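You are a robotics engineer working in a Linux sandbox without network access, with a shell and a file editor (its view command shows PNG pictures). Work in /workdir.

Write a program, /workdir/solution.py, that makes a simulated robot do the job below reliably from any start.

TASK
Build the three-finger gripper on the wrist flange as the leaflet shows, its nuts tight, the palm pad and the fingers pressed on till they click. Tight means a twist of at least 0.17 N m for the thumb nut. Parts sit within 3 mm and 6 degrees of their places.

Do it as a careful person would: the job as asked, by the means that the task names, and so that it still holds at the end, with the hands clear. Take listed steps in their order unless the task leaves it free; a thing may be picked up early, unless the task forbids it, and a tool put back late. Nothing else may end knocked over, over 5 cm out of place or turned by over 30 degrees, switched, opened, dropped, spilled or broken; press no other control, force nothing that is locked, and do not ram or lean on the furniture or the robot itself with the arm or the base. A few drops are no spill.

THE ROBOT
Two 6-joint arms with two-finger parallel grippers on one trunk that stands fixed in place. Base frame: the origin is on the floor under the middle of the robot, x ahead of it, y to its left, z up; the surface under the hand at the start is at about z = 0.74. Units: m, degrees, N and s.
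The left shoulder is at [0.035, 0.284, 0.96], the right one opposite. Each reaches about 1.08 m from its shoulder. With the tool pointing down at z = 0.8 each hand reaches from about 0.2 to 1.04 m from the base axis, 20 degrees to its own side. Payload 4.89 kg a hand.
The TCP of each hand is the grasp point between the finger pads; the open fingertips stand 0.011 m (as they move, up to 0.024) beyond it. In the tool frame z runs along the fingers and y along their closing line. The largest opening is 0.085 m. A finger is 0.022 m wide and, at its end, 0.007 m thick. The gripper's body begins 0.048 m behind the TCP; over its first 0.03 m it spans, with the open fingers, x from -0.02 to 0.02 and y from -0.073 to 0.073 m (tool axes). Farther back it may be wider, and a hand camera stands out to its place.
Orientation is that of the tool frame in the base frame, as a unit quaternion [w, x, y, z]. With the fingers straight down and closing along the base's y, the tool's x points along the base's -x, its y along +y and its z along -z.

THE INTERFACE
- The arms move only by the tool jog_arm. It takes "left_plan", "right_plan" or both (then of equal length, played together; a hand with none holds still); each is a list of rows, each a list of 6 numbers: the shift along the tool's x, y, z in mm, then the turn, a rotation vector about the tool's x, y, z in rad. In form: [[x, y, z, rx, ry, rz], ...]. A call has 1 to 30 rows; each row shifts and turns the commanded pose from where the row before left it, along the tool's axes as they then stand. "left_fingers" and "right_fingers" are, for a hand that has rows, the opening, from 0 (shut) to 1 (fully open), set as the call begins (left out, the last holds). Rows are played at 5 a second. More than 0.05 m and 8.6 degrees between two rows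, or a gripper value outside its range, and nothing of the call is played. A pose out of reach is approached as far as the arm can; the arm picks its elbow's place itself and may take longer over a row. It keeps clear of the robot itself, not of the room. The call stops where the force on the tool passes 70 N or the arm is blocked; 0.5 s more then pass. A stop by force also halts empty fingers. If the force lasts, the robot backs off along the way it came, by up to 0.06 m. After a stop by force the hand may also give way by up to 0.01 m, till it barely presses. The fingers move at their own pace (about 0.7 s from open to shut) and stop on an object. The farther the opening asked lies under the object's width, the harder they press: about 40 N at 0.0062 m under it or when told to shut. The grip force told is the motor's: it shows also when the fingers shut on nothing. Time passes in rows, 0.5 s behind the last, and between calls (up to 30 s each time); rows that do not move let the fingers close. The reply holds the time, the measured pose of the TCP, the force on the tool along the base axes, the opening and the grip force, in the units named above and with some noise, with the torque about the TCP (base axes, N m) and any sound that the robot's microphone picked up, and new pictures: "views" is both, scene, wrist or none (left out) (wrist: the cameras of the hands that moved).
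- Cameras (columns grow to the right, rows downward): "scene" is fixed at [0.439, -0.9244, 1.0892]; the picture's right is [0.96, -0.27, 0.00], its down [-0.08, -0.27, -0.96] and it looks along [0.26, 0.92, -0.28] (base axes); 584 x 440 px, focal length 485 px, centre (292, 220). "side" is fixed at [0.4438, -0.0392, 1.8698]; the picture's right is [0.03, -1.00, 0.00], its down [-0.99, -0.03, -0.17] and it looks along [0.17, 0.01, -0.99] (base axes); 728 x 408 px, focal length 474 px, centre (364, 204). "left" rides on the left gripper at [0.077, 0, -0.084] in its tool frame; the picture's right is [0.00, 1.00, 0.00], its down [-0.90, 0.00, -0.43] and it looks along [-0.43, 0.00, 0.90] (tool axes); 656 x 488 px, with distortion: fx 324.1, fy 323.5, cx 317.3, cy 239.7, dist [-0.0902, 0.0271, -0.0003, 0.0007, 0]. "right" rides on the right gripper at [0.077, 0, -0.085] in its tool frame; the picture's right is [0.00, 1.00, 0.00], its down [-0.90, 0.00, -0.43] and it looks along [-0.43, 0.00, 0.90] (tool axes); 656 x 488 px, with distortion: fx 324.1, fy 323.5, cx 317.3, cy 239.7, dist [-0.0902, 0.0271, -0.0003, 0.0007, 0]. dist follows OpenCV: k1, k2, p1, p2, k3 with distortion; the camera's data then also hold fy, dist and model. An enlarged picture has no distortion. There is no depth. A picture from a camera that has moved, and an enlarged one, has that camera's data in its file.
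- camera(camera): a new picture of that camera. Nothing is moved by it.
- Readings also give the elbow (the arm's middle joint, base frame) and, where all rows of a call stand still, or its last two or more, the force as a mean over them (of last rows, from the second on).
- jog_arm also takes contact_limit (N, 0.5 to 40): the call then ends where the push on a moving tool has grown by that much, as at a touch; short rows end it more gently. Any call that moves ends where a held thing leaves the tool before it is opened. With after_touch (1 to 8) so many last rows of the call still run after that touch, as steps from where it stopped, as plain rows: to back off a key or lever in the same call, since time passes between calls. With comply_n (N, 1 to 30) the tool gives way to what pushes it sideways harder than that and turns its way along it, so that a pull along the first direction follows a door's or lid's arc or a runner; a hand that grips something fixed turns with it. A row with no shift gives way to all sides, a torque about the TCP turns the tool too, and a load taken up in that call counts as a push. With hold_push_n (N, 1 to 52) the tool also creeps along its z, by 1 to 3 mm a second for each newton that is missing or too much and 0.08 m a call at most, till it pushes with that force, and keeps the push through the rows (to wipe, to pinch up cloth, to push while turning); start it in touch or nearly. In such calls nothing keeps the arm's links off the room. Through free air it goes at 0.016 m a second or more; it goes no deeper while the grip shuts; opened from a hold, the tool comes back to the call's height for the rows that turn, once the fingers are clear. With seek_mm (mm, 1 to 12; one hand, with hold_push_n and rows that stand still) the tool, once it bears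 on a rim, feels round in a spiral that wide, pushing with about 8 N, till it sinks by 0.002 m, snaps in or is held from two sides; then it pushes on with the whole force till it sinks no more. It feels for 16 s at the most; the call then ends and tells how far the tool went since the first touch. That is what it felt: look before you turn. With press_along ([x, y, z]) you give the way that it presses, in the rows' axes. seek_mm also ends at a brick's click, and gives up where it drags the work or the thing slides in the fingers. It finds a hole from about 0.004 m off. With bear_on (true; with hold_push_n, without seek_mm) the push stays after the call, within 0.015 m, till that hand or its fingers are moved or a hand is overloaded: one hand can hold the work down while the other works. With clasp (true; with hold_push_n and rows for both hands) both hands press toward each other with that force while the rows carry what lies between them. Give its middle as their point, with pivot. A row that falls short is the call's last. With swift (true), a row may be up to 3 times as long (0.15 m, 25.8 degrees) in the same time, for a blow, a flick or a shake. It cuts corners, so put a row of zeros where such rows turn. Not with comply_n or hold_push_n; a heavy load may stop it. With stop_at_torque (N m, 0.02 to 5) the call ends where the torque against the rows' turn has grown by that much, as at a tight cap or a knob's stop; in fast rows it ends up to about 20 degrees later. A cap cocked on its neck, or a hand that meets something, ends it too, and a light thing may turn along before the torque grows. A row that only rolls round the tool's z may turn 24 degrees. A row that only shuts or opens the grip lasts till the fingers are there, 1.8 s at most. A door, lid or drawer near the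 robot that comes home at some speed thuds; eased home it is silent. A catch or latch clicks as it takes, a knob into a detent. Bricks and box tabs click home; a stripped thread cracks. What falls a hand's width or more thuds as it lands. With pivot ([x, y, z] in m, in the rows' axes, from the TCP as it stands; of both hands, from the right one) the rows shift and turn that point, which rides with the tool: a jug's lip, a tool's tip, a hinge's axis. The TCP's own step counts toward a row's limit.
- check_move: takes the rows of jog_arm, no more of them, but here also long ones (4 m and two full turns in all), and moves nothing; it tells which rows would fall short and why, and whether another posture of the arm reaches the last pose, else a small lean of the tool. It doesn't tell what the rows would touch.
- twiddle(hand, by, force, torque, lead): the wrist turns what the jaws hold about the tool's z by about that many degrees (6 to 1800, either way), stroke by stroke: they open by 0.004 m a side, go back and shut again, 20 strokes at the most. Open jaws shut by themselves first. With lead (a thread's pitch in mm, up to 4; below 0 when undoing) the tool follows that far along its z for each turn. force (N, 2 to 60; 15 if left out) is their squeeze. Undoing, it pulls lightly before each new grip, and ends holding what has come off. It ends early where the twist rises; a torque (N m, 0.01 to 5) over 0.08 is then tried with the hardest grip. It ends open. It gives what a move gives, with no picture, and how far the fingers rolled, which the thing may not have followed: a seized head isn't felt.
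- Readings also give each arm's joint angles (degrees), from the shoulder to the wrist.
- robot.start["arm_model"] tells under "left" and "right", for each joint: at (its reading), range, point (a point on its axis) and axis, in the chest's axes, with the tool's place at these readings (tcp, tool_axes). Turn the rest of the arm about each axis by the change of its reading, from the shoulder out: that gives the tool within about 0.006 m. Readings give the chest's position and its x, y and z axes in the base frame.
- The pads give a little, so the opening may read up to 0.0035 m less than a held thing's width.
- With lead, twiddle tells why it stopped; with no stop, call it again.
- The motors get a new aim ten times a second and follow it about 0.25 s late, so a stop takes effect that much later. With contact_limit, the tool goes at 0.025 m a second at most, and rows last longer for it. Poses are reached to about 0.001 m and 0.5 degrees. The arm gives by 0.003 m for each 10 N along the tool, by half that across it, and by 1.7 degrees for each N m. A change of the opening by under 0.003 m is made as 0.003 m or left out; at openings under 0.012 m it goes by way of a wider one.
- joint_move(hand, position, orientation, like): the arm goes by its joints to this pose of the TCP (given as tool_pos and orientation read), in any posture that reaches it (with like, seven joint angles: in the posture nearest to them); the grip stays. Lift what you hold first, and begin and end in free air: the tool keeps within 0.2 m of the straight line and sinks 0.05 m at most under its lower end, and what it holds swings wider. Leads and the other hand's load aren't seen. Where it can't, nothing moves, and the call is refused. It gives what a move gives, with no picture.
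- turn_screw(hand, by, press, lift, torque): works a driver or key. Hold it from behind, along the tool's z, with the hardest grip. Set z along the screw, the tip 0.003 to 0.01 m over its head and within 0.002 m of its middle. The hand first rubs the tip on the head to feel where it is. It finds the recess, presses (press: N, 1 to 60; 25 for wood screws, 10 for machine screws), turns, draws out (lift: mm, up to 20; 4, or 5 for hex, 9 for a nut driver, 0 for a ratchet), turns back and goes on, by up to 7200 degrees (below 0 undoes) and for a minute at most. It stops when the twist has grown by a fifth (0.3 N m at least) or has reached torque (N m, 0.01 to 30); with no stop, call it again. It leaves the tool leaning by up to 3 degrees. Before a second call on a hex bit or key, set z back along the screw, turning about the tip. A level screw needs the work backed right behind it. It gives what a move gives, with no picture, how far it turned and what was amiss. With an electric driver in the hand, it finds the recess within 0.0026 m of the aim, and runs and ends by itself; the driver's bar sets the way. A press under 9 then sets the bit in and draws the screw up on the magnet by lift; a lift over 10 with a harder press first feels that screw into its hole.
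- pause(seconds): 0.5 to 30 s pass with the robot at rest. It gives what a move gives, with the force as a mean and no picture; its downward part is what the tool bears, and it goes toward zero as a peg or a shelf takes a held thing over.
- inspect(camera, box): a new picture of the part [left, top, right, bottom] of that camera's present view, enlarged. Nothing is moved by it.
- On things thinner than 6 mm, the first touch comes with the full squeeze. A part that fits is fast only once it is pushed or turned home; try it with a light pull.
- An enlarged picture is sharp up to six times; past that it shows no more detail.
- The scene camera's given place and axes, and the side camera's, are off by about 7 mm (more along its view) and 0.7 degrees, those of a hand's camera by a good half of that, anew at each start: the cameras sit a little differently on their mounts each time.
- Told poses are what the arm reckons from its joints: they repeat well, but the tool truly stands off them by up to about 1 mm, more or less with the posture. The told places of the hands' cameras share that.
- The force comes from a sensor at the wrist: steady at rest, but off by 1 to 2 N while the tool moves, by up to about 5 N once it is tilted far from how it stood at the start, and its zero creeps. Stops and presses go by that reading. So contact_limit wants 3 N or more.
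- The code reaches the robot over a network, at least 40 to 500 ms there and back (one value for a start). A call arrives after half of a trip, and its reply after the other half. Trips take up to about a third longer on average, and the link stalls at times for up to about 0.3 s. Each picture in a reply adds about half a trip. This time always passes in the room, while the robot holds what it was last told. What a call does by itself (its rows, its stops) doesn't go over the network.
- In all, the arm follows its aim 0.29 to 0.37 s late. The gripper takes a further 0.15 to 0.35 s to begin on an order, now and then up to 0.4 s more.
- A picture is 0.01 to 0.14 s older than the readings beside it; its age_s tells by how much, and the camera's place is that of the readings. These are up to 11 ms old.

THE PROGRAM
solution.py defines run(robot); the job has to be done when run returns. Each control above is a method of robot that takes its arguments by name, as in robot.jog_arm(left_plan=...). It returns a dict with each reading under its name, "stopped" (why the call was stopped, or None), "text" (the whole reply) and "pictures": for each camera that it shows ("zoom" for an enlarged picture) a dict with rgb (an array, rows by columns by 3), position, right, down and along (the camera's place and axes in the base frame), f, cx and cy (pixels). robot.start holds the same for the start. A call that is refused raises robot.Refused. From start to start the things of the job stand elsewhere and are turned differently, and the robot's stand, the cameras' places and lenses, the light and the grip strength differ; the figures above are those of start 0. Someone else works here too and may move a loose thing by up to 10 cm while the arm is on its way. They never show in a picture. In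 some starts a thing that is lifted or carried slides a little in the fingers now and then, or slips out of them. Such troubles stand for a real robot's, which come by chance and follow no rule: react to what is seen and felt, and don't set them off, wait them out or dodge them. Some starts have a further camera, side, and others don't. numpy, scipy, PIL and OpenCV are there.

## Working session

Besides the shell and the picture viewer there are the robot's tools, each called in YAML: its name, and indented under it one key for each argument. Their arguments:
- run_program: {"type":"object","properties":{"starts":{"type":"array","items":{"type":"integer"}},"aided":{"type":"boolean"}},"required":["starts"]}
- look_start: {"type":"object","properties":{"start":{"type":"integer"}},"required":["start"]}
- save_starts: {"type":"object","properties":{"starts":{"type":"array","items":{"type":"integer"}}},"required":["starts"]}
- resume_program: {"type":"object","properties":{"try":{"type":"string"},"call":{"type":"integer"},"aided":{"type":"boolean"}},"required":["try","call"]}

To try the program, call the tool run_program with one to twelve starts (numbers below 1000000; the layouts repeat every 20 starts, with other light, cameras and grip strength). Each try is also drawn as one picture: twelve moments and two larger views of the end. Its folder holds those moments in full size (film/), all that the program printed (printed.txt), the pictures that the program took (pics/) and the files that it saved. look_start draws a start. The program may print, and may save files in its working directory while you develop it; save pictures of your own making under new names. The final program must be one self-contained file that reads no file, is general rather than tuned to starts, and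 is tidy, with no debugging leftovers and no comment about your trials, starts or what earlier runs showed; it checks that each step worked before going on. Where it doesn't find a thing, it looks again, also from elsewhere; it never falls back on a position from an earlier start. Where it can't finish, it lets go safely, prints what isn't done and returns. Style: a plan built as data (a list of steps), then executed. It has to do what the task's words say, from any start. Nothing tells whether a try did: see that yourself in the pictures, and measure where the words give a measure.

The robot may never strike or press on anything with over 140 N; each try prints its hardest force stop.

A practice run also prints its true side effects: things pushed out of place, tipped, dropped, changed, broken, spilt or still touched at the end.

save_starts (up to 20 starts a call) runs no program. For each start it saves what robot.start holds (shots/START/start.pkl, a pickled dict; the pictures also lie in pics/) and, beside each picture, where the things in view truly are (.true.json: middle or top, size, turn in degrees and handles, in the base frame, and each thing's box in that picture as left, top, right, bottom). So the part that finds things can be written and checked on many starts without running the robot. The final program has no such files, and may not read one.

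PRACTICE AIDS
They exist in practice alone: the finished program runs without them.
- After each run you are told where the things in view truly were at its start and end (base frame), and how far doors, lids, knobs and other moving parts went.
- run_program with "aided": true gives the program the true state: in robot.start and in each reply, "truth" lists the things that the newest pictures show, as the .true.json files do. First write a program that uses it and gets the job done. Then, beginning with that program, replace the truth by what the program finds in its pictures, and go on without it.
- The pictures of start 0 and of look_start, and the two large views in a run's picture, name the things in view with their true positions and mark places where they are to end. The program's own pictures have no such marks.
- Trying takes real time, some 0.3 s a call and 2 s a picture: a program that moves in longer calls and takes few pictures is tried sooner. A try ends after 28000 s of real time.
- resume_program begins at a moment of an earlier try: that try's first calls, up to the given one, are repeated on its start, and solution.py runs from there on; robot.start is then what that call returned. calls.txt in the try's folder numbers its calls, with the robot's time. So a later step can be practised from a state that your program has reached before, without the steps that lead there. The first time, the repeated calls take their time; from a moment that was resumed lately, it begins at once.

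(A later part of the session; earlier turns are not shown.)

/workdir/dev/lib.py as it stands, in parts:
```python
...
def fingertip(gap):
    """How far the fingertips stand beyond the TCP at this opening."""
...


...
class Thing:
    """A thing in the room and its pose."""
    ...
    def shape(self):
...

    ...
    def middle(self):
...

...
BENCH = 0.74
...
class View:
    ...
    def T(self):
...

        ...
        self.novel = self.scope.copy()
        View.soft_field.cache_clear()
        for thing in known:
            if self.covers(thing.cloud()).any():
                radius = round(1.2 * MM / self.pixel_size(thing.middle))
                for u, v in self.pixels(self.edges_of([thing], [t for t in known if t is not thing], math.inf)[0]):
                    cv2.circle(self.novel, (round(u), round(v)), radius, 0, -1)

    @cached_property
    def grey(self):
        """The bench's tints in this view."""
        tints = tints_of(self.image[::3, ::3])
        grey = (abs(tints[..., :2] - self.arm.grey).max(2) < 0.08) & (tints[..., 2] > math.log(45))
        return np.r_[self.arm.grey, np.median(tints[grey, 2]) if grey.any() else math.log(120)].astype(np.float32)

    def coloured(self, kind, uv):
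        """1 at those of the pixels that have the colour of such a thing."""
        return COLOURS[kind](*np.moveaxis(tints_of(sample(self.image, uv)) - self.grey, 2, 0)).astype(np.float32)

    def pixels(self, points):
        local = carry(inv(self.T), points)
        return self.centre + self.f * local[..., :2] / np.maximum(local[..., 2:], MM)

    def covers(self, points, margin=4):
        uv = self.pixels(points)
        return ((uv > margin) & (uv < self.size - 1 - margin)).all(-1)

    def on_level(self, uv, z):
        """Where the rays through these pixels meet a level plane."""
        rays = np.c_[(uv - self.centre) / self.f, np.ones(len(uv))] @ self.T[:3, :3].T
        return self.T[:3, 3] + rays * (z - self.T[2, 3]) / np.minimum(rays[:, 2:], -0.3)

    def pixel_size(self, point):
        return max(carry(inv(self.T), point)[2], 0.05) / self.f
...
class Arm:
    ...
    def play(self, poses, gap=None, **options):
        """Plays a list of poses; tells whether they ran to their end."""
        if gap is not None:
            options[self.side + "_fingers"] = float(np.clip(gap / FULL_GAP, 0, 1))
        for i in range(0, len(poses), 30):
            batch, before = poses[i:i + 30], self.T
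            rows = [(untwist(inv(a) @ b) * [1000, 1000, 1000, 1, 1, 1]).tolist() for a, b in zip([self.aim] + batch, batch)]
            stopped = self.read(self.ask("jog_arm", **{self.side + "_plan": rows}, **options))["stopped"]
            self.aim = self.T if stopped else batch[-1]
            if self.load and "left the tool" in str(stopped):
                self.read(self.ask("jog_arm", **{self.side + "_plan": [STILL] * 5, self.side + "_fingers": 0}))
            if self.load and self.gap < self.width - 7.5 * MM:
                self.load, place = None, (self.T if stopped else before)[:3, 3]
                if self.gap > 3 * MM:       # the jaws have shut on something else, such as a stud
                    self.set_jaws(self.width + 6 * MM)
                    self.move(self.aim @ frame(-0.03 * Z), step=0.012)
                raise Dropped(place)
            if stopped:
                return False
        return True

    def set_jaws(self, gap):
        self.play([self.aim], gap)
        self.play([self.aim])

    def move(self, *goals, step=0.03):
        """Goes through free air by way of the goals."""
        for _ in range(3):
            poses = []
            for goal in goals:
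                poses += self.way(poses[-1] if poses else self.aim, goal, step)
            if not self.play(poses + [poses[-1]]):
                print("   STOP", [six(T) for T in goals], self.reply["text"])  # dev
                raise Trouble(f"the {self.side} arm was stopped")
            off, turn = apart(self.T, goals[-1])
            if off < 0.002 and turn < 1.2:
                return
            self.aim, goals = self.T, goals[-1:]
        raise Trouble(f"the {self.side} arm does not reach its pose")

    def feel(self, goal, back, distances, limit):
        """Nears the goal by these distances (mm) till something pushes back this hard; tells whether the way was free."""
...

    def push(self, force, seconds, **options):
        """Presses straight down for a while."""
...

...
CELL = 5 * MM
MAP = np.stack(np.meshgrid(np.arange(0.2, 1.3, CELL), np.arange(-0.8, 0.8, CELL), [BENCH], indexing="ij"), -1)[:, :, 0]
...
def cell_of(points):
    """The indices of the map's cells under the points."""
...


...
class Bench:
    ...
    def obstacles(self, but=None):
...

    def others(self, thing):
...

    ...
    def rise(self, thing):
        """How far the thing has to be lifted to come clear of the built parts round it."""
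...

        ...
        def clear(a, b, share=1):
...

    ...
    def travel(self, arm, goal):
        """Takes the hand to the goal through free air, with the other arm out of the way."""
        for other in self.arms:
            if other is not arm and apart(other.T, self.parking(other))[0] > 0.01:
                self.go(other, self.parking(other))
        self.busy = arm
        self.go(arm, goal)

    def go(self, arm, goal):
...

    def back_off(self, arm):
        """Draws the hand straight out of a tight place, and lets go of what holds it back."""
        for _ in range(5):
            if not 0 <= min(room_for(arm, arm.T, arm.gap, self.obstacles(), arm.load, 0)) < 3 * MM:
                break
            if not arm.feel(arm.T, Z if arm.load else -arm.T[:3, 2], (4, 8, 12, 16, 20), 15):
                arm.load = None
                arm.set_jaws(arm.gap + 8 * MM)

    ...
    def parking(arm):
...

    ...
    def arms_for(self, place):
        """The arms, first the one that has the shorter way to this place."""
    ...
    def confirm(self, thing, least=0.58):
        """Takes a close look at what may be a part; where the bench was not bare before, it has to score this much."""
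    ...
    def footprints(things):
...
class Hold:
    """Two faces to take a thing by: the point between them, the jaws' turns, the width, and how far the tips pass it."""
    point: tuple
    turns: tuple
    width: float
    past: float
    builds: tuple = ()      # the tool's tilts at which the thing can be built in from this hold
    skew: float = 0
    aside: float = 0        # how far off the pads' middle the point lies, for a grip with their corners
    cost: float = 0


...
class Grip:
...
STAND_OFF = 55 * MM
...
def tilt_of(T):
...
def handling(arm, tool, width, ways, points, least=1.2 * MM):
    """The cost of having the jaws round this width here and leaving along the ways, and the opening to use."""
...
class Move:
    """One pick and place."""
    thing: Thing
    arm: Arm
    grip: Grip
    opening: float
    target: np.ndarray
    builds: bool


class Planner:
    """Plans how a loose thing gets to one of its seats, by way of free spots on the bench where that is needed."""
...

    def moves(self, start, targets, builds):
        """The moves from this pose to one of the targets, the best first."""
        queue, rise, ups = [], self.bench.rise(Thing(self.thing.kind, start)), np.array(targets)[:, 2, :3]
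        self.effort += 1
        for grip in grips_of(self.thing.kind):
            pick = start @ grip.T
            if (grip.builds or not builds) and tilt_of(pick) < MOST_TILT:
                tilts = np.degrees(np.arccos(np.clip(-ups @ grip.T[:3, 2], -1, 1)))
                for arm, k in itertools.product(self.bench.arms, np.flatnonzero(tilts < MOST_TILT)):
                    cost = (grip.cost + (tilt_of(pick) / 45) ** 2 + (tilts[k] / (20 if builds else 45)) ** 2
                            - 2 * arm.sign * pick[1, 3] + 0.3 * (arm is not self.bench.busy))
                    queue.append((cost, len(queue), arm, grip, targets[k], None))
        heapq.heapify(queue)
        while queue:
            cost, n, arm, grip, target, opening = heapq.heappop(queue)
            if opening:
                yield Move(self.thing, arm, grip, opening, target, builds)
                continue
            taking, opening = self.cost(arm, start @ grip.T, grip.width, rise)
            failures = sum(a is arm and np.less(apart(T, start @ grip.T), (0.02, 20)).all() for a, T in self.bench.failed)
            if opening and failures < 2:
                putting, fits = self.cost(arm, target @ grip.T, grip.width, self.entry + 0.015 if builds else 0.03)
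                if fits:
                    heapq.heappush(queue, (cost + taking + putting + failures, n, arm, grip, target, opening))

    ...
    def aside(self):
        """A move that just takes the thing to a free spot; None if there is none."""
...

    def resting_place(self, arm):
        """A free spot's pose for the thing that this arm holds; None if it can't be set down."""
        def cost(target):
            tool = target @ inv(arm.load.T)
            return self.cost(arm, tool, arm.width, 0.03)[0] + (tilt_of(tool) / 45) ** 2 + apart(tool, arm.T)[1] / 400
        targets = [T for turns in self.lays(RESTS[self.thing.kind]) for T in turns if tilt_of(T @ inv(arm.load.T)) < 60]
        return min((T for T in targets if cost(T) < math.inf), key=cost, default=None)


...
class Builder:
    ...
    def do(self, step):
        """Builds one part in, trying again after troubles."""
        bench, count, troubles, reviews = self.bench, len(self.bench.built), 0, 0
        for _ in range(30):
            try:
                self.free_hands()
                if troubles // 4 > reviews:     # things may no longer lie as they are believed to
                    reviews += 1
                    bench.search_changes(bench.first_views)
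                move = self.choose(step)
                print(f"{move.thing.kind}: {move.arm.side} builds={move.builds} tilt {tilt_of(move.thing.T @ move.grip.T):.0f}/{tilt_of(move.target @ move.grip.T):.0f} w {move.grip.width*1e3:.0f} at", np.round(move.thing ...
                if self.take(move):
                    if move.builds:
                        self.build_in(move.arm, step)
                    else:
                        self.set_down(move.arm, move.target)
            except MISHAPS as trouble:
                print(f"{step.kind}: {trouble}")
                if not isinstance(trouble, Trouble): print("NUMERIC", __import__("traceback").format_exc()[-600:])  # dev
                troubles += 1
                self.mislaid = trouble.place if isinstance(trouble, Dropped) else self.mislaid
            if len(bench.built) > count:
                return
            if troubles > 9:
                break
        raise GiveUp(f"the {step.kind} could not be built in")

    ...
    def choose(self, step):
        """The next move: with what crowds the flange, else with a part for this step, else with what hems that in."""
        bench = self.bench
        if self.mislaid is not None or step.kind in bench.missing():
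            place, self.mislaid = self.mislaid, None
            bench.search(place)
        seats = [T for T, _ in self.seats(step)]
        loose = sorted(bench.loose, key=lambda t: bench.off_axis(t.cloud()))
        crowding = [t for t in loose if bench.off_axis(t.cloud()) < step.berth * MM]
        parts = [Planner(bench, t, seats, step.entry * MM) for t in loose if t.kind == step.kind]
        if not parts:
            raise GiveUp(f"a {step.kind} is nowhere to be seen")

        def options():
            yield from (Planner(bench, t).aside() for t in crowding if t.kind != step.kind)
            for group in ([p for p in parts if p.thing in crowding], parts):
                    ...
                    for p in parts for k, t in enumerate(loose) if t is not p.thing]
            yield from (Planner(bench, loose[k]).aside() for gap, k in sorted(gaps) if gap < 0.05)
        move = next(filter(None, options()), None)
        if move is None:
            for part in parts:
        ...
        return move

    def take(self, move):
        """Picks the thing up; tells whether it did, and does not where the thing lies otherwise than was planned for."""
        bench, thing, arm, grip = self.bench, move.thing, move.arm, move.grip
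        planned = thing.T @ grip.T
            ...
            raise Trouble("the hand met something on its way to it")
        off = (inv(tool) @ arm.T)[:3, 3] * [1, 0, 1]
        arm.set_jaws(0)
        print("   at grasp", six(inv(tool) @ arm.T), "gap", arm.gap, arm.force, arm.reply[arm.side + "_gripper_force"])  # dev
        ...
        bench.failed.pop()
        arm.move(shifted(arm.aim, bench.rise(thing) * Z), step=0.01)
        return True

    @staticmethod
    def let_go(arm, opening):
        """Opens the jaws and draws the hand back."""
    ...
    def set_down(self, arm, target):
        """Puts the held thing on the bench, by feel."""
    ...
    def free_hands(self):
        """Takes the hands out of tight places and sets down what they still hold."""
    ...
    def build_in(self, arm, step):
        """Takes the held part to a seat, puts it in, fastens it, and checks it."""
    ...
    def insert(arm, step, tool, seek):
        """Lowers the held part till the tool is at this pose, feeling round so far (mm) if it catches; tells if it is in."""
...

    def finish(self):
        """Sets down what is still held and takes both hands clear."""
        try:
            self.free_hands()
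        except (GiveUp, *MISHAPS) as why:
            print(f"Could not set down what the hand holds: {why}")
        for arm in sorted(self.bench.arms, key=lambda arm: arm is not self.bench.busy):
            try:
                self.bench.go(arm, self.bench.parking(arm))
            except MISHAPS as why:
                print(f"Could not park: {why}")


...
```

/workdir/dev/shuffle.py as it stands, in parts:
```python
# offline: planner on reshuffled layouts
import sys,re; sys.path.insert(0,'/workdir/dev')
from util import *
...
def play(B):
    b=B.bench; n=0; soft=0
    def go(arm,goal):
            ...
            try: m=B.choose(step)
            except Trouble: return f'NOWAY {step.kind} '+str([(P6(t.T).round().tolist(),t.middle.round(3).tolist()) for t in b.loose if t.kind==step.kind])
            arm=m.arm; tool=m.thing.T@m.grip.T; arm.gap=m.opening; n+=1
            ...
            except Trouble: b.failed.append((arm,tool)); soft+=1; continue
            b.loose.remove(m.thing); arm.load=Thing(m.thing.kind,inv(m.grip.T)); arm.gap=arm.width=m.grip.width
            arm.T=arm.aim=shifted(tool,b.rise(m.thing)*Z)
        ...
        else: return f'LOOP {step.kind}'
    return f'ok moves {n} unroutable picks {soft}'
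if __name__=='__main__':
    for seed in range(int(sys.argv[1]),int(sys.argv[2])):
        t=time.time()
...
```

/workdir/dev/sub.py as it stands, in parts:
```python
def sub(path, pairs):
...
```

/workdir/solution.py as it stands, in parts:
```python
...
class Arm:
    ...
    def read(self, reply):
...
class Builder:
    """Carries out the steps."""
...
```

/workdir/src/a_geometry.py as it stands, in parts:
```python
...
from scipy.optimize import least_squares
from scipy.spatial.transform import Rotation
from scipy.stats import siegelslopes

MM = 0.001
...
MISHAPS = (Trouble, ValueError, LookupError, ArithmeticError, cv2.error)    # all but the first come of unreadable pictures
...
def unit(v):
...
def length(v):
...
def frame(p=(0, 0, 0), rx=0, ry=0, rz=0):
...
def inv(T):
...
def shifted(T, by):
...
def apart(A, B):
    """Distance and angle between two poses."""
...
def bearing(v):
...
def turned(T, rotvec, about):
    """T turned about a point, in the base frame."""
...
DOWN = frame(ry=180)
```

```bash
cd /workdir && cp -r src /tmp/src_v030pre && cat > /tmp/e.py <<'EOF'
import sys; sys.path.insert(0,'/workdir/dev')
from sub import sub
sub('src/a_geometry.py',[("from scipy.spatial.transform import Rotation\n","from scipy.spatial import KDTree\nfrom scipy.spatial.transform import Rotation\n")])
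sub('src/f_grips.py',[
('''    """One pick and place."""
''','''    """One pick and place, or one push across the bench."""
'''),
("""    target: np.ndarray
    builds: bool
""","""    target: np.ndarray
    builds: bool = False
    shoves: bool = False
"""),
("""            failures = sum(a is arm and np.less(apart(T, start @ grip.T), (0.02, 20)).all() for a, T in self.bench.failed)
""","""            failures = self.failures(arm, start @ grip.T)
"""),
('''    def moves(self, start, targets, builds):
''','''    def failures(self, arm, tool):
        return sum(a is arm and np.less(apart(T, tool), (0.02, 20)).all() for a, T in self.bench.failed)

    def moves(self, start, targets, builds):
'''),
('''    @cached_property
    def spots(self):
        """Roomy places on the bench, the handiest first."""
        bench = self.bench
        taken = bench.footprints(bench.others(self.thing))
        taken[cell_of(bench.clutter)] = True
        room, radius = distance_transform_edt(~taken) * CELL, self.thing.shape.radius
        cost = (-12 * np.minimum(room - radius, 0.07) + 2 * np.maximum(abs(np.linalg.norm(MAP[..., :2], axis=2) - 0.62), 0.1)
                + 0.7 * np.linalg.norm(MAP - self.thing.middle, axis=2))
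        cost[(room < radius + 0.012) | (distance_transform_edt(bench.top) * CELL < radius + 0.02)
             | (np.linalg.norm(MAP - bench.built[0].middle, axis=2) < 0.13 + radius)] = math.inf
        spots = []
''','''    @cached_property
    def places(self):
        """For each cell of the map, the room that the thing would have round it there, and the cost of that place."""
        bench, radius = self.bench, self.thing.shape.radius
        taken = bench.footprints(bench.others(self.thing))
        taken[cell_of(bench.clutter)] = True
        room = distance_transform_edt(~taken) * CELL - radius
        cost = -12 * np.minimum(room, 0.07) + 2 * np.maximum(abs(np.linalg.norm(MAP[..., :2], axis=2) - 0.62), 0.1)
        return room, np.where(distance_transform_edt(bench.top) * CELL < radius + 0.02, math.inf, cost)

    @cached_property
    def spots(self):
        """Roomy places on the bench, the handiest first."""
        room, cost = self.places
        cost = cost + 0.7 * np.linalg.norm(MAP - self.thing.middle, axis=2)
        cost[(room < 0.012) | (np.linalg.norm(MAP - self.bench.built[0].middle, axis=2) < 0.13 + self.thing.shape.radius)] = math.inf
        spots = []
'''),
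('''    def resting_place(self, arm):
''','''    def free_shifts(self):
        """The shifts in which the thing can slide to a better place, the best first."""
        cloud, tree, cost = self.thing.cloud(), KDTree(self.points), self.places[1]
        upper, shares = cloud[cloud[:, 2] > cloud[:, 2].min() + 4 * MM], np.linspace(0.1, 1, 10)
        shifts = [far * frame(rz=turn)[:3, 0] for far in (0.04, 0.08, 0.12) for turn in range(0, 360, 15)]
        for shift in sorted(shifts, key=lambda shift: cost[cell_of(self.thing.middle + shift)]):
            if cost[cell_of(self.thing.middle + shift)] < cost[cell_of(self.thing.middle)] - 0.05:
                if all(tree.query(upper + s * shift)[0].min() > min(3 * MM, 0.1 * s * length(shift)) for s in shares):
                    yield shift

    def shove(self):
        """A move in which the fingertips push the thing to a better place; None if there is none."""
        thing, cloud, points = self.thing, self.thing.cloud(), self.bench.obstacles()
        leans = [(0, 0), *itertools.product((20, 40), range(0, 360, 45))]
        for shift in self.free_shifts():
            behind = thing.middle + (np.min((cloud - thing.middle) @ unit(shift)) - 24 * MM) * unit(shift)
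            for (lean, side), turn, arm in itertools.product(leans, range(0, 360, 90), self.bench.arms_for(behind)):
                tips = np.r_[behind[:2], cloud[:, 2].min() + (4 + 0.25 * lean) * MM]
                tool = (frame(tips, ry=lean, rz=bearing(shift) + side) @ frame(rz=turn - side) @ DOWN
                        @ frame(-fingertip(0) * Z))
                if self.failures(arm, tool) < 2 and handling(arm, tool, 0, [-STAND_OFF * tool[:3, 2]], points)[1]:
                    opening = handling(arm, tool, 0, [shift, 0.8 * shift, shift - STAND_OFF * tool[:3, 2]], self.points)[1]
                    if opening:
                        return Move(thing, arm, Grip(inv(thing.T) @ tool, 0), opening, shifted(thing.T, shift), shoves=True)

    def resting_place(self, arm):
'''),
("""    width: float
    builds: bool
    cost: float
""","""    width: float
    builds: bool = False
    cost: float = 0
"""),
])
sub('src/e_bench.py',[
("""                self.go(other, self.parking(other))
""","""                self.park(other)
"""),
('''    def back_off(self, arm):
''','''    def park(self, arm):
        self.go(arm, self.parking(arm))

    def back_off(self, arm):
''')])
sub('src/g_work.py',[
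("""                if self.take(move):
                    if move.builds:
                        self.build_in(move.arm, step)
                    else:
                        self.set_down(move.arm, move.target)
""","""                self.make(move, step)
"""),
('''        """The next move: with what crowds the flange, else with a part for this step, else with what hems that in."""
''','''        """The next move: with what crowds the flange, with a part for this step, with what hems that in, or a push."""
'''),
("""            yield from (Planner(bench, loose[k]).aside() for gap, k in sorted(gaps) if gap < 0.05)
""","""            yield from (Planner(bench, loose[k]).aside() for gap, k in sorted(gaps) if gap < 0.05)
            yield from (p.shove() for p in parts)
"""),
('''    def take(self, move):
        """Picks the thing up; tells whether it did, and does not where the thing lies otherwise than was planned for."""
''','''    def make(self, move, step):
        if not self.approach(move):
            return
        if move.shoves:
            self.shove(move)
        elif move.builds:
            self.pick_up(move)
            self.build_in(move.arm, step)
        else:
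            self.pick_up(move)
            self.set_down(move.arm, move.target)

    def approach(self, move):
        """Brings the jaws to the thing; tells whether it did, and does not where it lies otherwise than was planned for."""
'''),
("""        off = (inv(tool) @ arm.T)[:3, 3] * [1, 0, 1]
""",'''        return True

    def shove(self, move):
        """Pushes the thing across the bench, and looks where it has got to."""
        thing, arm, start = move.thing, move.arm, move.arm.T
        shift = (move.target - thing.T)[:3, 3] * [1, 1, 0]
        arm.feel(start, unit(shift), np.arange(4, length(shift) / MM + 8, 4), 6)
        self.bench.loose.remove(thing)
        pushed = Thing(thing.kind, shifted(thing.T, (arm.T - start)[:3, 3] * [1, 1, 0] - 8 * MM * unit(shift)))
        print("   shoved", shift.round(3), (arm.T - start)[:3, 3].round(3), arm.force, arm.reply["stopped"])  # dev
        self.mislaid = pushed.middle
        back = shifted(arm.T, -6 * MM * unit(shift))
        arm.move(back, back @ frame(-STAND_OFF * Z), step=0.012)
        self.bench.confirm(pushed)

    def pick_up(self, move):
        """Shuts the jaws on the thing and lifts it."""
        bench, thing, arm, grip = self.bench, move.thing, move.arm, move.grip
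        tool = thing.T @ grip.T
        off = (inv(tool) @ arm.T)[:3, 3] * [1, 0, 1]
'''),
("""        arm.move(shifted(arm.aim, bench.rise(thing) * Z), step=0.01)
        return True
""","""        arm.move(shifted(arm.aim, bench.rise(thing) * Z), step=0.01)
"""),
('''    def finish(self):
        """Sets down what is still held and takes both hands clear."""
        try:
            self.free_hands()
        except (GiveUp, *MISHAPS) as why:
            print(f"Could not set down what the hand holds: {why}")
        for arm in sorted(self.bench.arms, key=lambda arm: arm is not self.bench.busy):
            try:
                self.bench.go(arm, self.bench.parking(arm))
            except MISHAPS as why:
                print(f"Could not park: {why}")
''','''    def unload(self, arm):
        """Lowers what the hand still holds till it touches, and lets go of it."""
        if arm.load:
            arm.feel(arm.T, -Z, np.arange(0, (arm.T[2, 3] - BENCH) / MM, 4), 4)
            self.let_go(arm, arm.width + 6 * MM)

    def finish(self):
        """Sets down what is still held, on a free spot or else where it is, and takes both hands clear."""
        arms = sorted(self.bench.arms, key=lambda arm: arm is not self.bench.busy)
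        for act in [self.free_hands] + [partial(act, arm) for arm in arms for act in (self.unload, self.bench.park)]:
            try:
                act()
            except (GiveUp, *MISHAPS) as why:
                print(f"While taking the hands clear: {why}")
'''),
("builds={move.builds} tilt","builds={move.builds} shoves={move.shoves} tilt"),
])
sub('dev/shuffle.py',[
("""            b.loose.remove(m.thing); arm.load""","""            if m.shoves:
                d=(m.target-m.thing.T)[:3,3]; notes.append(f'shove {m.thing.kind} {m.thing.middle.round(3)} by {d.round(3)} tilt {tilt_of(tool):.0f}')
                m.thing.T=turned(m.target,[0,0,np.random.default_rng(n).normal(0,.5)],m.thing.middle+d); arm.T=arm.aim=shifted(tool,d)@frame(-STAND_OFF*Z); continue
            b.loose.remove(m.thing); arm.load"""),
("b=B.bench; n=0; soft=0","b=B.bench; n=0; soft=0; notes=B.notes=[]"),
("unroutable picks {soft}'","unroutable picks {soft} {notes}'"),
("return f'NOWAY {step.kind} '","return f'NOWAY {step.kind} {notes} '"),
("for seed in range(int(sys.argv[1]),int(sys.argv[2])):","for seed in (range(int(sys.argv[1]),int(sys.argv[2])) if ',' not in sys.argv[1] else eval(sys.argv[1])):"),
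])
EOF
python /tmp/e.py && cat src/*.py > dev/lib.py && export NOBUILD=1 && (timeout 500 python dev/shuffle.py 0,14,89,96 > /tmp/s1.txt & timeout 500 python dev/shuffle.py 110,114,122,125 > /tmp/s2.txt; wait); cat /tmp/s1.txt /tmp/s2.txt; cat dev/harness.py dev/inject.py dev/resume.sh
```

```text
0 ok moves 24 unroutable picks 0 ['shove slider [ 1.01 -0.36  0.75] by [-0.12  0.    0.  ] tilt 20'] 25s
14 ok moves 28 unroutable picks 0 ['shove slider [ 0.89 -0.04  0.75] by [0.03 0.12 0.  ] tilt 20'] 28s
89 ok moves 26 unroutable picks 0 ['shove slider [ 0.92 -0.2   0.75] by [-0.12  0.03  0.  ] tilt 20'] 22s
96 ok moves 23 unroutable picks 0 ['shove finger [ 0.93 -0.02  0.75] by [-0.03 -0.12  0.  ] tilt 20'] 21s
110 ok moves 22 unroutable picks 0 ['shove slider [ 0.9  -0.16  0.75] by [-0.02 -0.08  0.  ] tilt 40'] 21s
114 ok moves 28 unroutable picks 0 ['shove slider [ 0.89 -0.11  0.75] by [-0.03 -0.12  0.  ] tilt 0'] 29s
122 ok moves 25 unroutable picks 0 ['shove finger [ 0.68 -0.01  0.75] by [ 0.1  -0.06  0.  ] tilt 40'] 31s
125 ok moves 21 unroutable picks 0 ['shove finger [0.73 0.01 0.75] by [0.03 0.12 0.  ] tilt 20'] 26s


_N = [0]
def debug(view, things, others, tag):
    im = view.rgb.copy()
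    for u in view.pixels(view.edges_of(things, [t for t in others if t not in things], 1500)[0]):
        cv2.circle(im, (int(round(u[0] * 16)), int(round(u[1] * 16))), 10, (0, 255, 0), -1, cv2.LINE_AA, 4)
    _N[0] += 1
    name = f"d{_N[0]:03d}_{tag}_{things[-1].kind}"
    cv2.putText(im, name, (3, 16), 0, .55, (255, 255, 0), 1, cv2.LINE_AA)
    cv2.imwrite(name + ".jpg", im[..., ::-1], [1, 92])
    import pickle
    pickle.dump(dict(rgb=view.rgb, f=view.f, centre=view.centre, tool=view.tool, camera=view.arm.camera, side=view.arm.side, gap=view.arm.gap, grey=view.arm.grey,
                     things=[(t.kind, t.T) for t in things], others=[(t.kind, t.T) for t in others]), open(name + ".pkl", "wb"))

def six(T): return " ".join(f"{v:.1f}" for v in untwist(T) * [1e3, 1e3, 1e3, 57.3, 57.3, 57.3])
def keep(views, bench, kind):
    import pickle
    _N[0] += 1
    pickle.dump(dict(views=[dict(jpg=cv2.imencode(".png", v.rgb)[1], f=v.f, centre=v.centre, tool=v.tool, camera=v.arm.camera, side=v.arm.side, grey=v.arm.grey, gap=v.arm.gap) for v in views],
                     things=[[(t.kind, t.T) for t in L] for L in (bench.fixtures, bench.built, bench.loose)]), open(f"s{_N[0]:03d}_{kind}.pkl", "wb"))
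    print(f"   kept s{_N[0]:03d}")
def extra(r):
    return " | ".join(l for l in r["text"].split("\n") if l and not l.startswith(("left", "right", "clock", "chest")))[:400]

RESUME = None
_run = run
def run(robot):
    import builtins, traceback, time
    log = open("log.txt", "w"); calls = [0]; P = builtins.print
    def pr(*a, **k):
        P(f"[{calls[0]}]", *a, file=log, flush=True)
        if a and not str(a[0]).startswith((" ", "+")) and "builds=" not in str(a[0]): P(*a)
    globals()["print"] = pr
    np.set_printoptions(suppress=True, linewidth=200)
    class R:
        start = robot.start
        def __getattr__(s, k):
            f = getattr(robot, k)
            if k == "Refused" or not callable(f): return f
            def g(**kw):
                calls[0] += 1
                return f(**kw)
            return g
    t = time.time()
    import pickle, base64, zlib
    do = Builder.do
    def T3(L): return [(t.kind, t.T, t.score) for t in L]
    def saving(s, step):
        b = s.bench
        if sum(t.kind == step.kind for t in b.built) >= sum(p.kind == step.kind for p in PLAN): return
        if RESUME and skip[0] > 0: skip[0] -= 1; return
        pickle.dump(dict(calls=calls[0], start={k: v for k, v in start.items() if k != "pictures"}, lens={a.side: {**a.lens, "rgb": a.lens["rgb"] * 0} for a in b.arms},
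                         arms=[(a.camera, a.grey, a.aim) for a in b.arms], needed=dict(b.needed), clutter=b.clutter, top=b.top,
                         things=[T3(b.fixtures), T3(b.built), T3(b.loose)]), open(f"ck{calls[0]}.pkl", "wb"))
        do(s, step)
    Builder.do = saving
    start = robot.start; skip = [0]
    if RESUME:
        st = pickle.loads(zlib.decompress(base64.b64decode(RESUME))); calls[0] = st["calls"]
        start = R.start = {**st["start"], **robot.start, "pictures": st["lens"]}
        def survey(b):
            for a, (a.camera, a.grey, aim) in zip(b.arms, st["arms"]): a.aim = aim if apart(aim, a.T)[0] < 0.002 and apart(aim, a.T)[1] < 1 else a.T
            b.needed.clear(); b.needed.update(st["needed"]); b.clutter, b.top = st["clutter"], st["top"]; b.charted = binary_dilation(b.top, iterations=11); b.surveyed = True
            b.fixtures, b.built, b.loose = ([Thing(*x) for x in L] for L in st["things"])
            kinds = [t.kind for t in b.built]
            skip[0] = sum(n for k, n in Counter(kinds[1:]).items() if n < sum(p.kind == k for p in PLAN))
        Bench.survey = survey
    try:
        _run(R())
    except Exception:
        pr(traceback.format_exc()[-700:])
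    pr(f"real {time.time() - t:.0f} s cpu {time.process_time():.0f} rss {__import__('resource').getrusage(0).ru_maxrss // 1024}")


# practice only: lets held things go on purpose, to exercise the recovery
import random
_P, _RNG, _DUE, _DONE = 0.3, None, [None], Counter()
_play, _take = Arm.play, Builder.take
def take(self, move):
    global _RNG
    _RNG = _RNG or random.Random(int(move.arm.lens["f"] * 1e4) + int(move.thing.middle[0] * 1e3))
    _DUE[0] = None
    if _RNG.random() < _P and _DONE[move.thing.kind] < 2:
        _DUE[0] = [_RNG.choices([0, 1, 2], [0.15, 0.7, 0.15])[0], _RNG.random()]
    return _take(self, move)
def play(self, poses, gap=None, **options):
    if self.load and _DUE[0] and gap is None and len(poses) > 1 and "hold_push_n" not in options:
        if _DUE[0][0] == 0:
            k = int(_DUE[0][1] * (len(poses) - 1)); _DUE[0] = None; _DONE[self.load.kind] += 1
            if k: _play(self, poses[:k], **options)
            load, self.load = self.load, None
            print("   INJECT", load.kind, "row", k, "of", len(poses), np.round(self.T[:3, 3], 3))
            _play(self, poses[k:k + 3], self.gap + 5 * MM)
            self.load = load
            return _play(self, [self.aim] * 5, 0) and False
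        _DUE[0][0] -= 1
    return _play(self, poses, gap, **options)
Arm.play, Builder.take = play, take
#!/bin/bash
# resume.sh rundir call
cd /workdir; dev/build.sh dev/harness.py
python3 - "$@" <<'P'
import sys,base64,zlib
b=base64.b64encode(zlib.compress(open(f'/workdir/runs/{sys.argv[1]}/ck{sys.argv[2]}.pkl','rb').read())).decode()
s=open('/workdir/solution.py').read().replace('RESUME = None',f'RESUME = "{b}"'); open('/workdir/solution.py','w').write(s)
P
```

```bash
cd /workdir && sed -i 's/Builder.take/Builder.approach/g' dev/inject.py && cat > dev/inject2.py <<'EOF'


# practice only: pushes every part once before it is taken
import random
_RNG, _SEEN = random.Random(5), set()
_choose = Builder.choose
def choose(self, step):
    move = _choose(self, step)
    key = len(self.bench.built)
    if key not in _SEEN and move.thing.cloud()[:, 2].min() < BENCH + 3 * MM:
        _SEEN.add(key)
        p = Planner(self.bench, move.thing)
        room, cost = p.places
        cost = np.where(np.isfinite(cost) & (room > 0.0), np.random.default_rng(key).uniform(-3, -1, cost.shape), math.inf)
        cost[cell_of(move.thing.middle)] = 0
        p.__dict__["places"] = room, cost
        least = _RNG.choice([0, 15, 35])
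        p.failures = lambda arm, tool: 2 * (tilt_of(tool) < least)
        push = p.shove()
        print("   FORCED", move.thing.kind, push is not None)
        return push or move
    return move
Builder.choose = choose
EOF
python - <<'EOF'
import sys; sys.path.insert(0,'/workdir/dev')
from sub import sub
sub('src/f_grips.py',[("""        room, cost = self.places
        cost = cost + 0.7 * np.linalg.norm(MAP - self.thing.middle, axis=2)
        cost[(room < 0.012) | (np.linalg.norm(MAP - self.bench.built[0].middle, axis=2) < 0.13 + self.thing.shape.radius)] = math.inf
""","""        room, cost = self.places
        by_flange = np.linalg.norm(MAP - self.bench.built[0].middle, axis=2) < 0.13 + self.thing.shape.radius
        cost = np.where(by_flange | (room < 0.012), math.inf, cost + 0.7 * np.linalg.norm(MAP - self.thing.middle, axis=2))
""")])
EOF
cat dev/harness.py dev/inject2.py > /tmp/hi.py; dev/build.sh /tmp/hi.py; python -c "import ast;ast.parse(open('solution.py').read())"
```

```text
(no output)
```

run_program:
  starts: [0,3,6,9]

```text
start 0: the program ran to its end; ended at 1969 s after 733 calls; force stops 0; side effects: none; picture: runs/030_start0/film.png
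truly, at the start (base frame, m): servo motor middle [0.76, 0.278, 0.761], turned -52.0 degrees; spacer sleeve middle [0.648, 0.22, 0.754], turned 179.0 degrees; spacer sleeve middle [0.572, 0.144, 0.754], turned -96.0 degrees; spacer sleeve middle [0.666, 0.262, 0.754], turned 47.0 degrees; guide plate middle [0.773, 0.147, 0.752], turned -172.0 degrees; cam disc middle [0.717, 0.366, 0.749], turned 161.0 degrees; finger slider middle [0.565, -0.4, 0.756], turned 123.0 degrees; finger slider middle [0.965, -0.328, 0.756], turned 94.0 degrees; finger slider middle [0.955, -0.219, 0.756], turned -96.0 degrees; cover plate middle [0.819, -0.183, 0.751], turned -13.0 degrees; thumb nut middle [0.846, -0.044, 0.749], turned -114.0 degrees; thumb nut middle [0.751, -0.381, 0.749], turned 15.0 degrees; thumb nut middle [0.553, -0.161, 0.749], turned -168.0 degrees; palm pad middle [0.84, -0.314, 0.748], turned -80.0 degrees; gripper finger middle [0.6, -0.01, 0.75], turned 98.0 degrees; gripper finger middle [0.619, -0.104, 0.753], turned -82.0 degrees
truly, at the end (base frame, m): servo motor middle [0.737, -0.01, 0.781], turned -90.0 degrees; spacer sleeve middle [0.75, -0.051, 0.774], turned 133.0 degrees; spacer sleeve middle [0.677, -0.01, 0.774], turned -96.0 degrees; spacer sleeve middle [0.749, 0.031, 0.774], turned 111.0 degrees; guide plate middle [0.725, -0.009, 0.801], turned 150.0 degrees; cam disc middle [0.726, -0.01, 0.803], turned 150.0 degrees; finger slider middle [0.764, -0.01, 0.814], turned -90.0 degrees; finger slider middle [0.707, -0.042, 0.814], turned 150.0 degrees; finger slider middle [0.707, 0.023, 0.814], turned 30.0 degrees; cover plate middle [0.726, -0.009, 0.824], turned 30.0 degrees; thumb nut middle [0.749, -0.051, 0.828], turned -152.0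 degrees; thumb nut middle [0.749, 0.032, 0.828], turned -10.0 degrees; thumb nut middle [0.677, -0.01, 0.828], turned 169.0 degrees; palm pad middle [0.726, -0.009, 0.833], turned -20.0 degrees; gripper finger middle [0.705, 0.026, 0.86], turned 30.0 degrees; gripper finger middle [0.706, -0.044, 0.86], turned 150.0 degrees
finger: it is no longer where it was
The gripper is built.
real 1648 s cpu 219 rss 330

start 3: the program ran to its end; ended at 1748 s after 710 calls; force stops 0; side effects: none; picture: runs/030_start3/film.png
truly, at the start (base frame, m): servo motor middle [0.518, 0.225, 0.761], turned 135.0 degrees; spacer sleeve middle [0.417, 0.085, 0.754], turned 48.0 degrees; spacer sleeve middle [0.736, 0.183, 0.754], turned 178.0 degrees; spacer sleeve middle [0.453, 0.125, 0.754], turned 9.0 degrees; guide plate middle [0.657, 0.325, 0.752], turned 42.0 degrees; cam disc middle [0.45, 0.329, 0.749], turned 128.0 degrees; finger slider middle [0.682, -0.237, 0.756], turned -28.0 degrees; finger slider middle [0.428, 0.014, 0.756], turned 45.0 degrees; finger slider middle [0.5, 0.043, 0.756], turned -108.0 degrees; cover plate middle [0.711, -0.046, 0.751], turned -91.0 degrees; thumb nut middle [0.785, -0.17, 0.749], turned -147.0 degrees; thumb nut middle [0.436, -0.065, 0.749], turned -179.0 degrees; thumb nut middle [0.447, -0.179, 0.749], turned 29.0 degrees; palm pad middle [0.723, -0.166, 0.748], turned -35.0 degrees; gripper finger middle [0.558, -0.315, 0.75], turned -105.0 degrees; gripper finger middle [0.577, -0.005, 0.75], turned 149.0 degrees
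truly, at the end (base frame, m): servo motor middle [0.637, 0.09, 0.781], turned -90.0 degrees; spacer sleeve middle [0.65, 0.131, 0.774], turned -7.0 degrees; spacer sleeve middle [0.577, 0.09, 0.774], turned 167.0 degrees; spacer sleeve middle [0.649, 0.048, 0.774], turned -59.0 degrees; guide plate middle [0.625, 0.09, 0.801], turned 30.0 degrees; cam disc middle [0.625, 0.09, 0.803], turned 149.0 degrees; finger slider middle [0.607, 0.058, 0.814], turned 151.0 degrees; finger slider middle [0.606, 0.124, 0.814], turned 30.0 degrees; finger slider middle [0.663, 0.09, 0.814], turned -90.0 degrees; cover plate middle [0.625, 0.091, 0.824], turned -90.0 degrees; thumb nut middle [0.649, 0.132, 0.828], turned -164.0 degrees; thumb nut middle [0.649, 0.048, 0.828], turned 166.0 degrees; thumb nut middle [0.577, 0.09, 0.828], turned 56.0 degrees; palm pad middle [0.625, 0.091, 0.833], turned -37.0 degrees; gripper finger middle [0.666, 0.09, 0.86], turned -90.0 degrees; gripper finger middle [0.605, 0.055, 0.86], turned 151.0 degrees
The gripper is built.
real 1471 s cpu 153 rss 330

start 6: the program ran to its end; ended at 1994 s after 806 calls; force stops 0; side effects: none; picture: runs/030_start6/film.png
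truly, at the start (base frame, m): servo motor middle [0.535, 0.129, 0.761], turned -158.0 degrees; spacer sleeve middle [0.607, 0.257, 0.754], turned 29.0 degrees; spacer sleeve middle [0.56, 0.337, 0.754], turned -78.0 degrees; spacer sleeve middle [0.543, 0.285, 0.754], turned 46.0 degrees; guide plate middle [0.716, 0.135, 0.752], turned -180.0 degrees; cam disc middle [0.789, 0.37, 0.749], turned 12.0 degrees; finger slider middle [0.52, 0.087, 0.75], turned 118.0 degrees; finger slider middle [0.432, -0.193, 0.756], turned 75.0 degrees; finger slider middle [0.834, -0.352, 0.756], turned -115.0 degrees; cover plate middle [0.684, -0.198, 0.751], turned 179.0 degrees; thumb nut middle [0.665, -0.42, 0.749], turned -142.0 degrees; thumb nut middle [0.43, -0.344, 0.749], turned 71.0 degrees; thumb nut middle [0.9, -0.301, 0.749], turned -89.0 degrees; palm pad middle [0.75, -0.351, 0.748], turned -35.0 degrees; gripper finger middle [0.653, -0.349, 0.75], turned -150.0 degrees; gripper finger middle [0.814, -0.231, 0.75], turned -12.0 degrees
truly, at the end (base frame, m): servo motor middle [0.637, -0.01, 0.781], turned -91.0 degrees; spacer sleeve middle [0.577, -0.01, 0.774], turned 26.0 degrees; spacer sleeve middle [0.649, 0.032, 0.774], turned -146.0 degrees; spacer sleeve middle [0.649, -0.052, 0.774], turned -25.0 degrees; guide plate middle [0.625, -0.01, 0.801], turned 149.0 degrees; cam disc middle [0.625, -0.01, 0.803], turned -92.0 degrees; finger slider middle [0.606, -0.043, 0.814], turned 148.0 degrees; finger slider middle [0.606, 0.024, 0.814], turned 31.0 degrees; finger slider middle [0.664, -0.01, 0.814], turned -90.0 degrees; cover plate middle [0.625, -0.01, 0.824], turned 150.0 degrees; thumb nut middle [0.577, -0.01, 0.828], turned -45.0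 degrees; thumb nut middle [0.649, -0.052, 0.828], turned -12.0 degrees; thumb nut middle [0.649, 0.032, 0.828], turned -52.0 degrees; palm pad middle [0.625, -0.01, 0.833], turned -45.0 degrees; gripper finger middle [0.667, -0.01, 0.86], turned -90.0 degrees; gripper finger middle [0.605, 0.026, 0.86], turned 31.0 degrees
nut: it slipped out of the jaws
nut: there is no way to take it
The gripper is built.
real 1866 s cpu 423 rss 334

start 9: the program ran to its end; ended at 1809 s after 727 calls; force stops 0; side effects: none; picture: runs/030_start9/film.png
truly, at the start (base frame, m): servo motor middle [0.967, 0.406, 0.761], turned -39.0 degrees; spacer sleeve middle [0.617, 0.001, 0.754], turned -8.0 degrees; spacer sleeve middle [0.587, 0.454, 0.754], turned -38.0 degrees; spacer sleeve middle [0.53, 0.24, 0.754], turned 60.0 degrees; guide plate middle [0.699, 0.238, 0.752], turned -166.0 degrees; cam disc middle [0.672, 0.405, 0.749], turned -51.0 degrees; finger slider middle [0.561, 0.059, 0.756], turned -15.0 degrees; finger slider middle [0.581, 0.12, 0.756], turned 148.0 degrees; finger slider middle [0.965, -0.202, 0.756], turned 79.0 degrees; cover plate middle [0.811, -0.106, 0.751], turned -110.0 degrees; thumb nut middle [0.691, -0.281, 0.749], turned -64.0 degrees; thumb nut middle [0.818, -0.307, 0.749], turned 51.0 degrees; thumb nut middle [0.786, -0.258, 0.749], turned -144.0 degrees; palm pad middle [0.539, -0.265, 0.748], turned 170.0 degrees; gripper finger middle [0.914, -0.292, 0.75], turned -47.0 degrees; gripper finger middle [0.845, 0.137, 0.75], turned -72.0 degrees
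truly, at the end (base frame, m): servo motor middle [0.737, 0.09, 0.781], turned -90.0 degrees; spacer sleeve middle [0.677, 0.091, 0.774], turned -1.0 degrees; spacer sleeve middle [0.749, 0.131, 0.774], turned 12.0 degrees; spacer sleeve middle [0.749, 0.048, 0.774], turned -9.0 degrees; guide plate middle [0.726, 0.09, 0.801], turned 150.0 degrees; cam disc middle [0.726, 0.09, 0.803], turned -91.0 degrees; finger slider middle [0.707, 0.122, 0.814], turned 30.0 degrees; finger slider middle [0.707, 0.057, 0.814], turned 149.0 degrees; finger slider middle [0.764, 0.09, 0.814], turned -90.0 degrees; cover plate middle [0.725, 0.09, 0.824], turned -90.0 degrees; thumb nut middle [0.677, 0.09, 0.828], turned -26.0 degrees; thumb nut middle [0.749, 0.132, 0.828], turned 36.0 degrees; thumb nut middle [0.749, 0.048, 0.828], turned -179.0 degrees; palm pad middle [0.725, 0.09, 0.833], turned 165.0 degrees; gripper finger middle [0.706, 0.125, 0.86], turned 30.0 degrees; gripper finger middle [0.705, 0.054, 0.86], turned 149.0 degrees
The gripper is built.
real 1530 s cpu 151 rss 332
```

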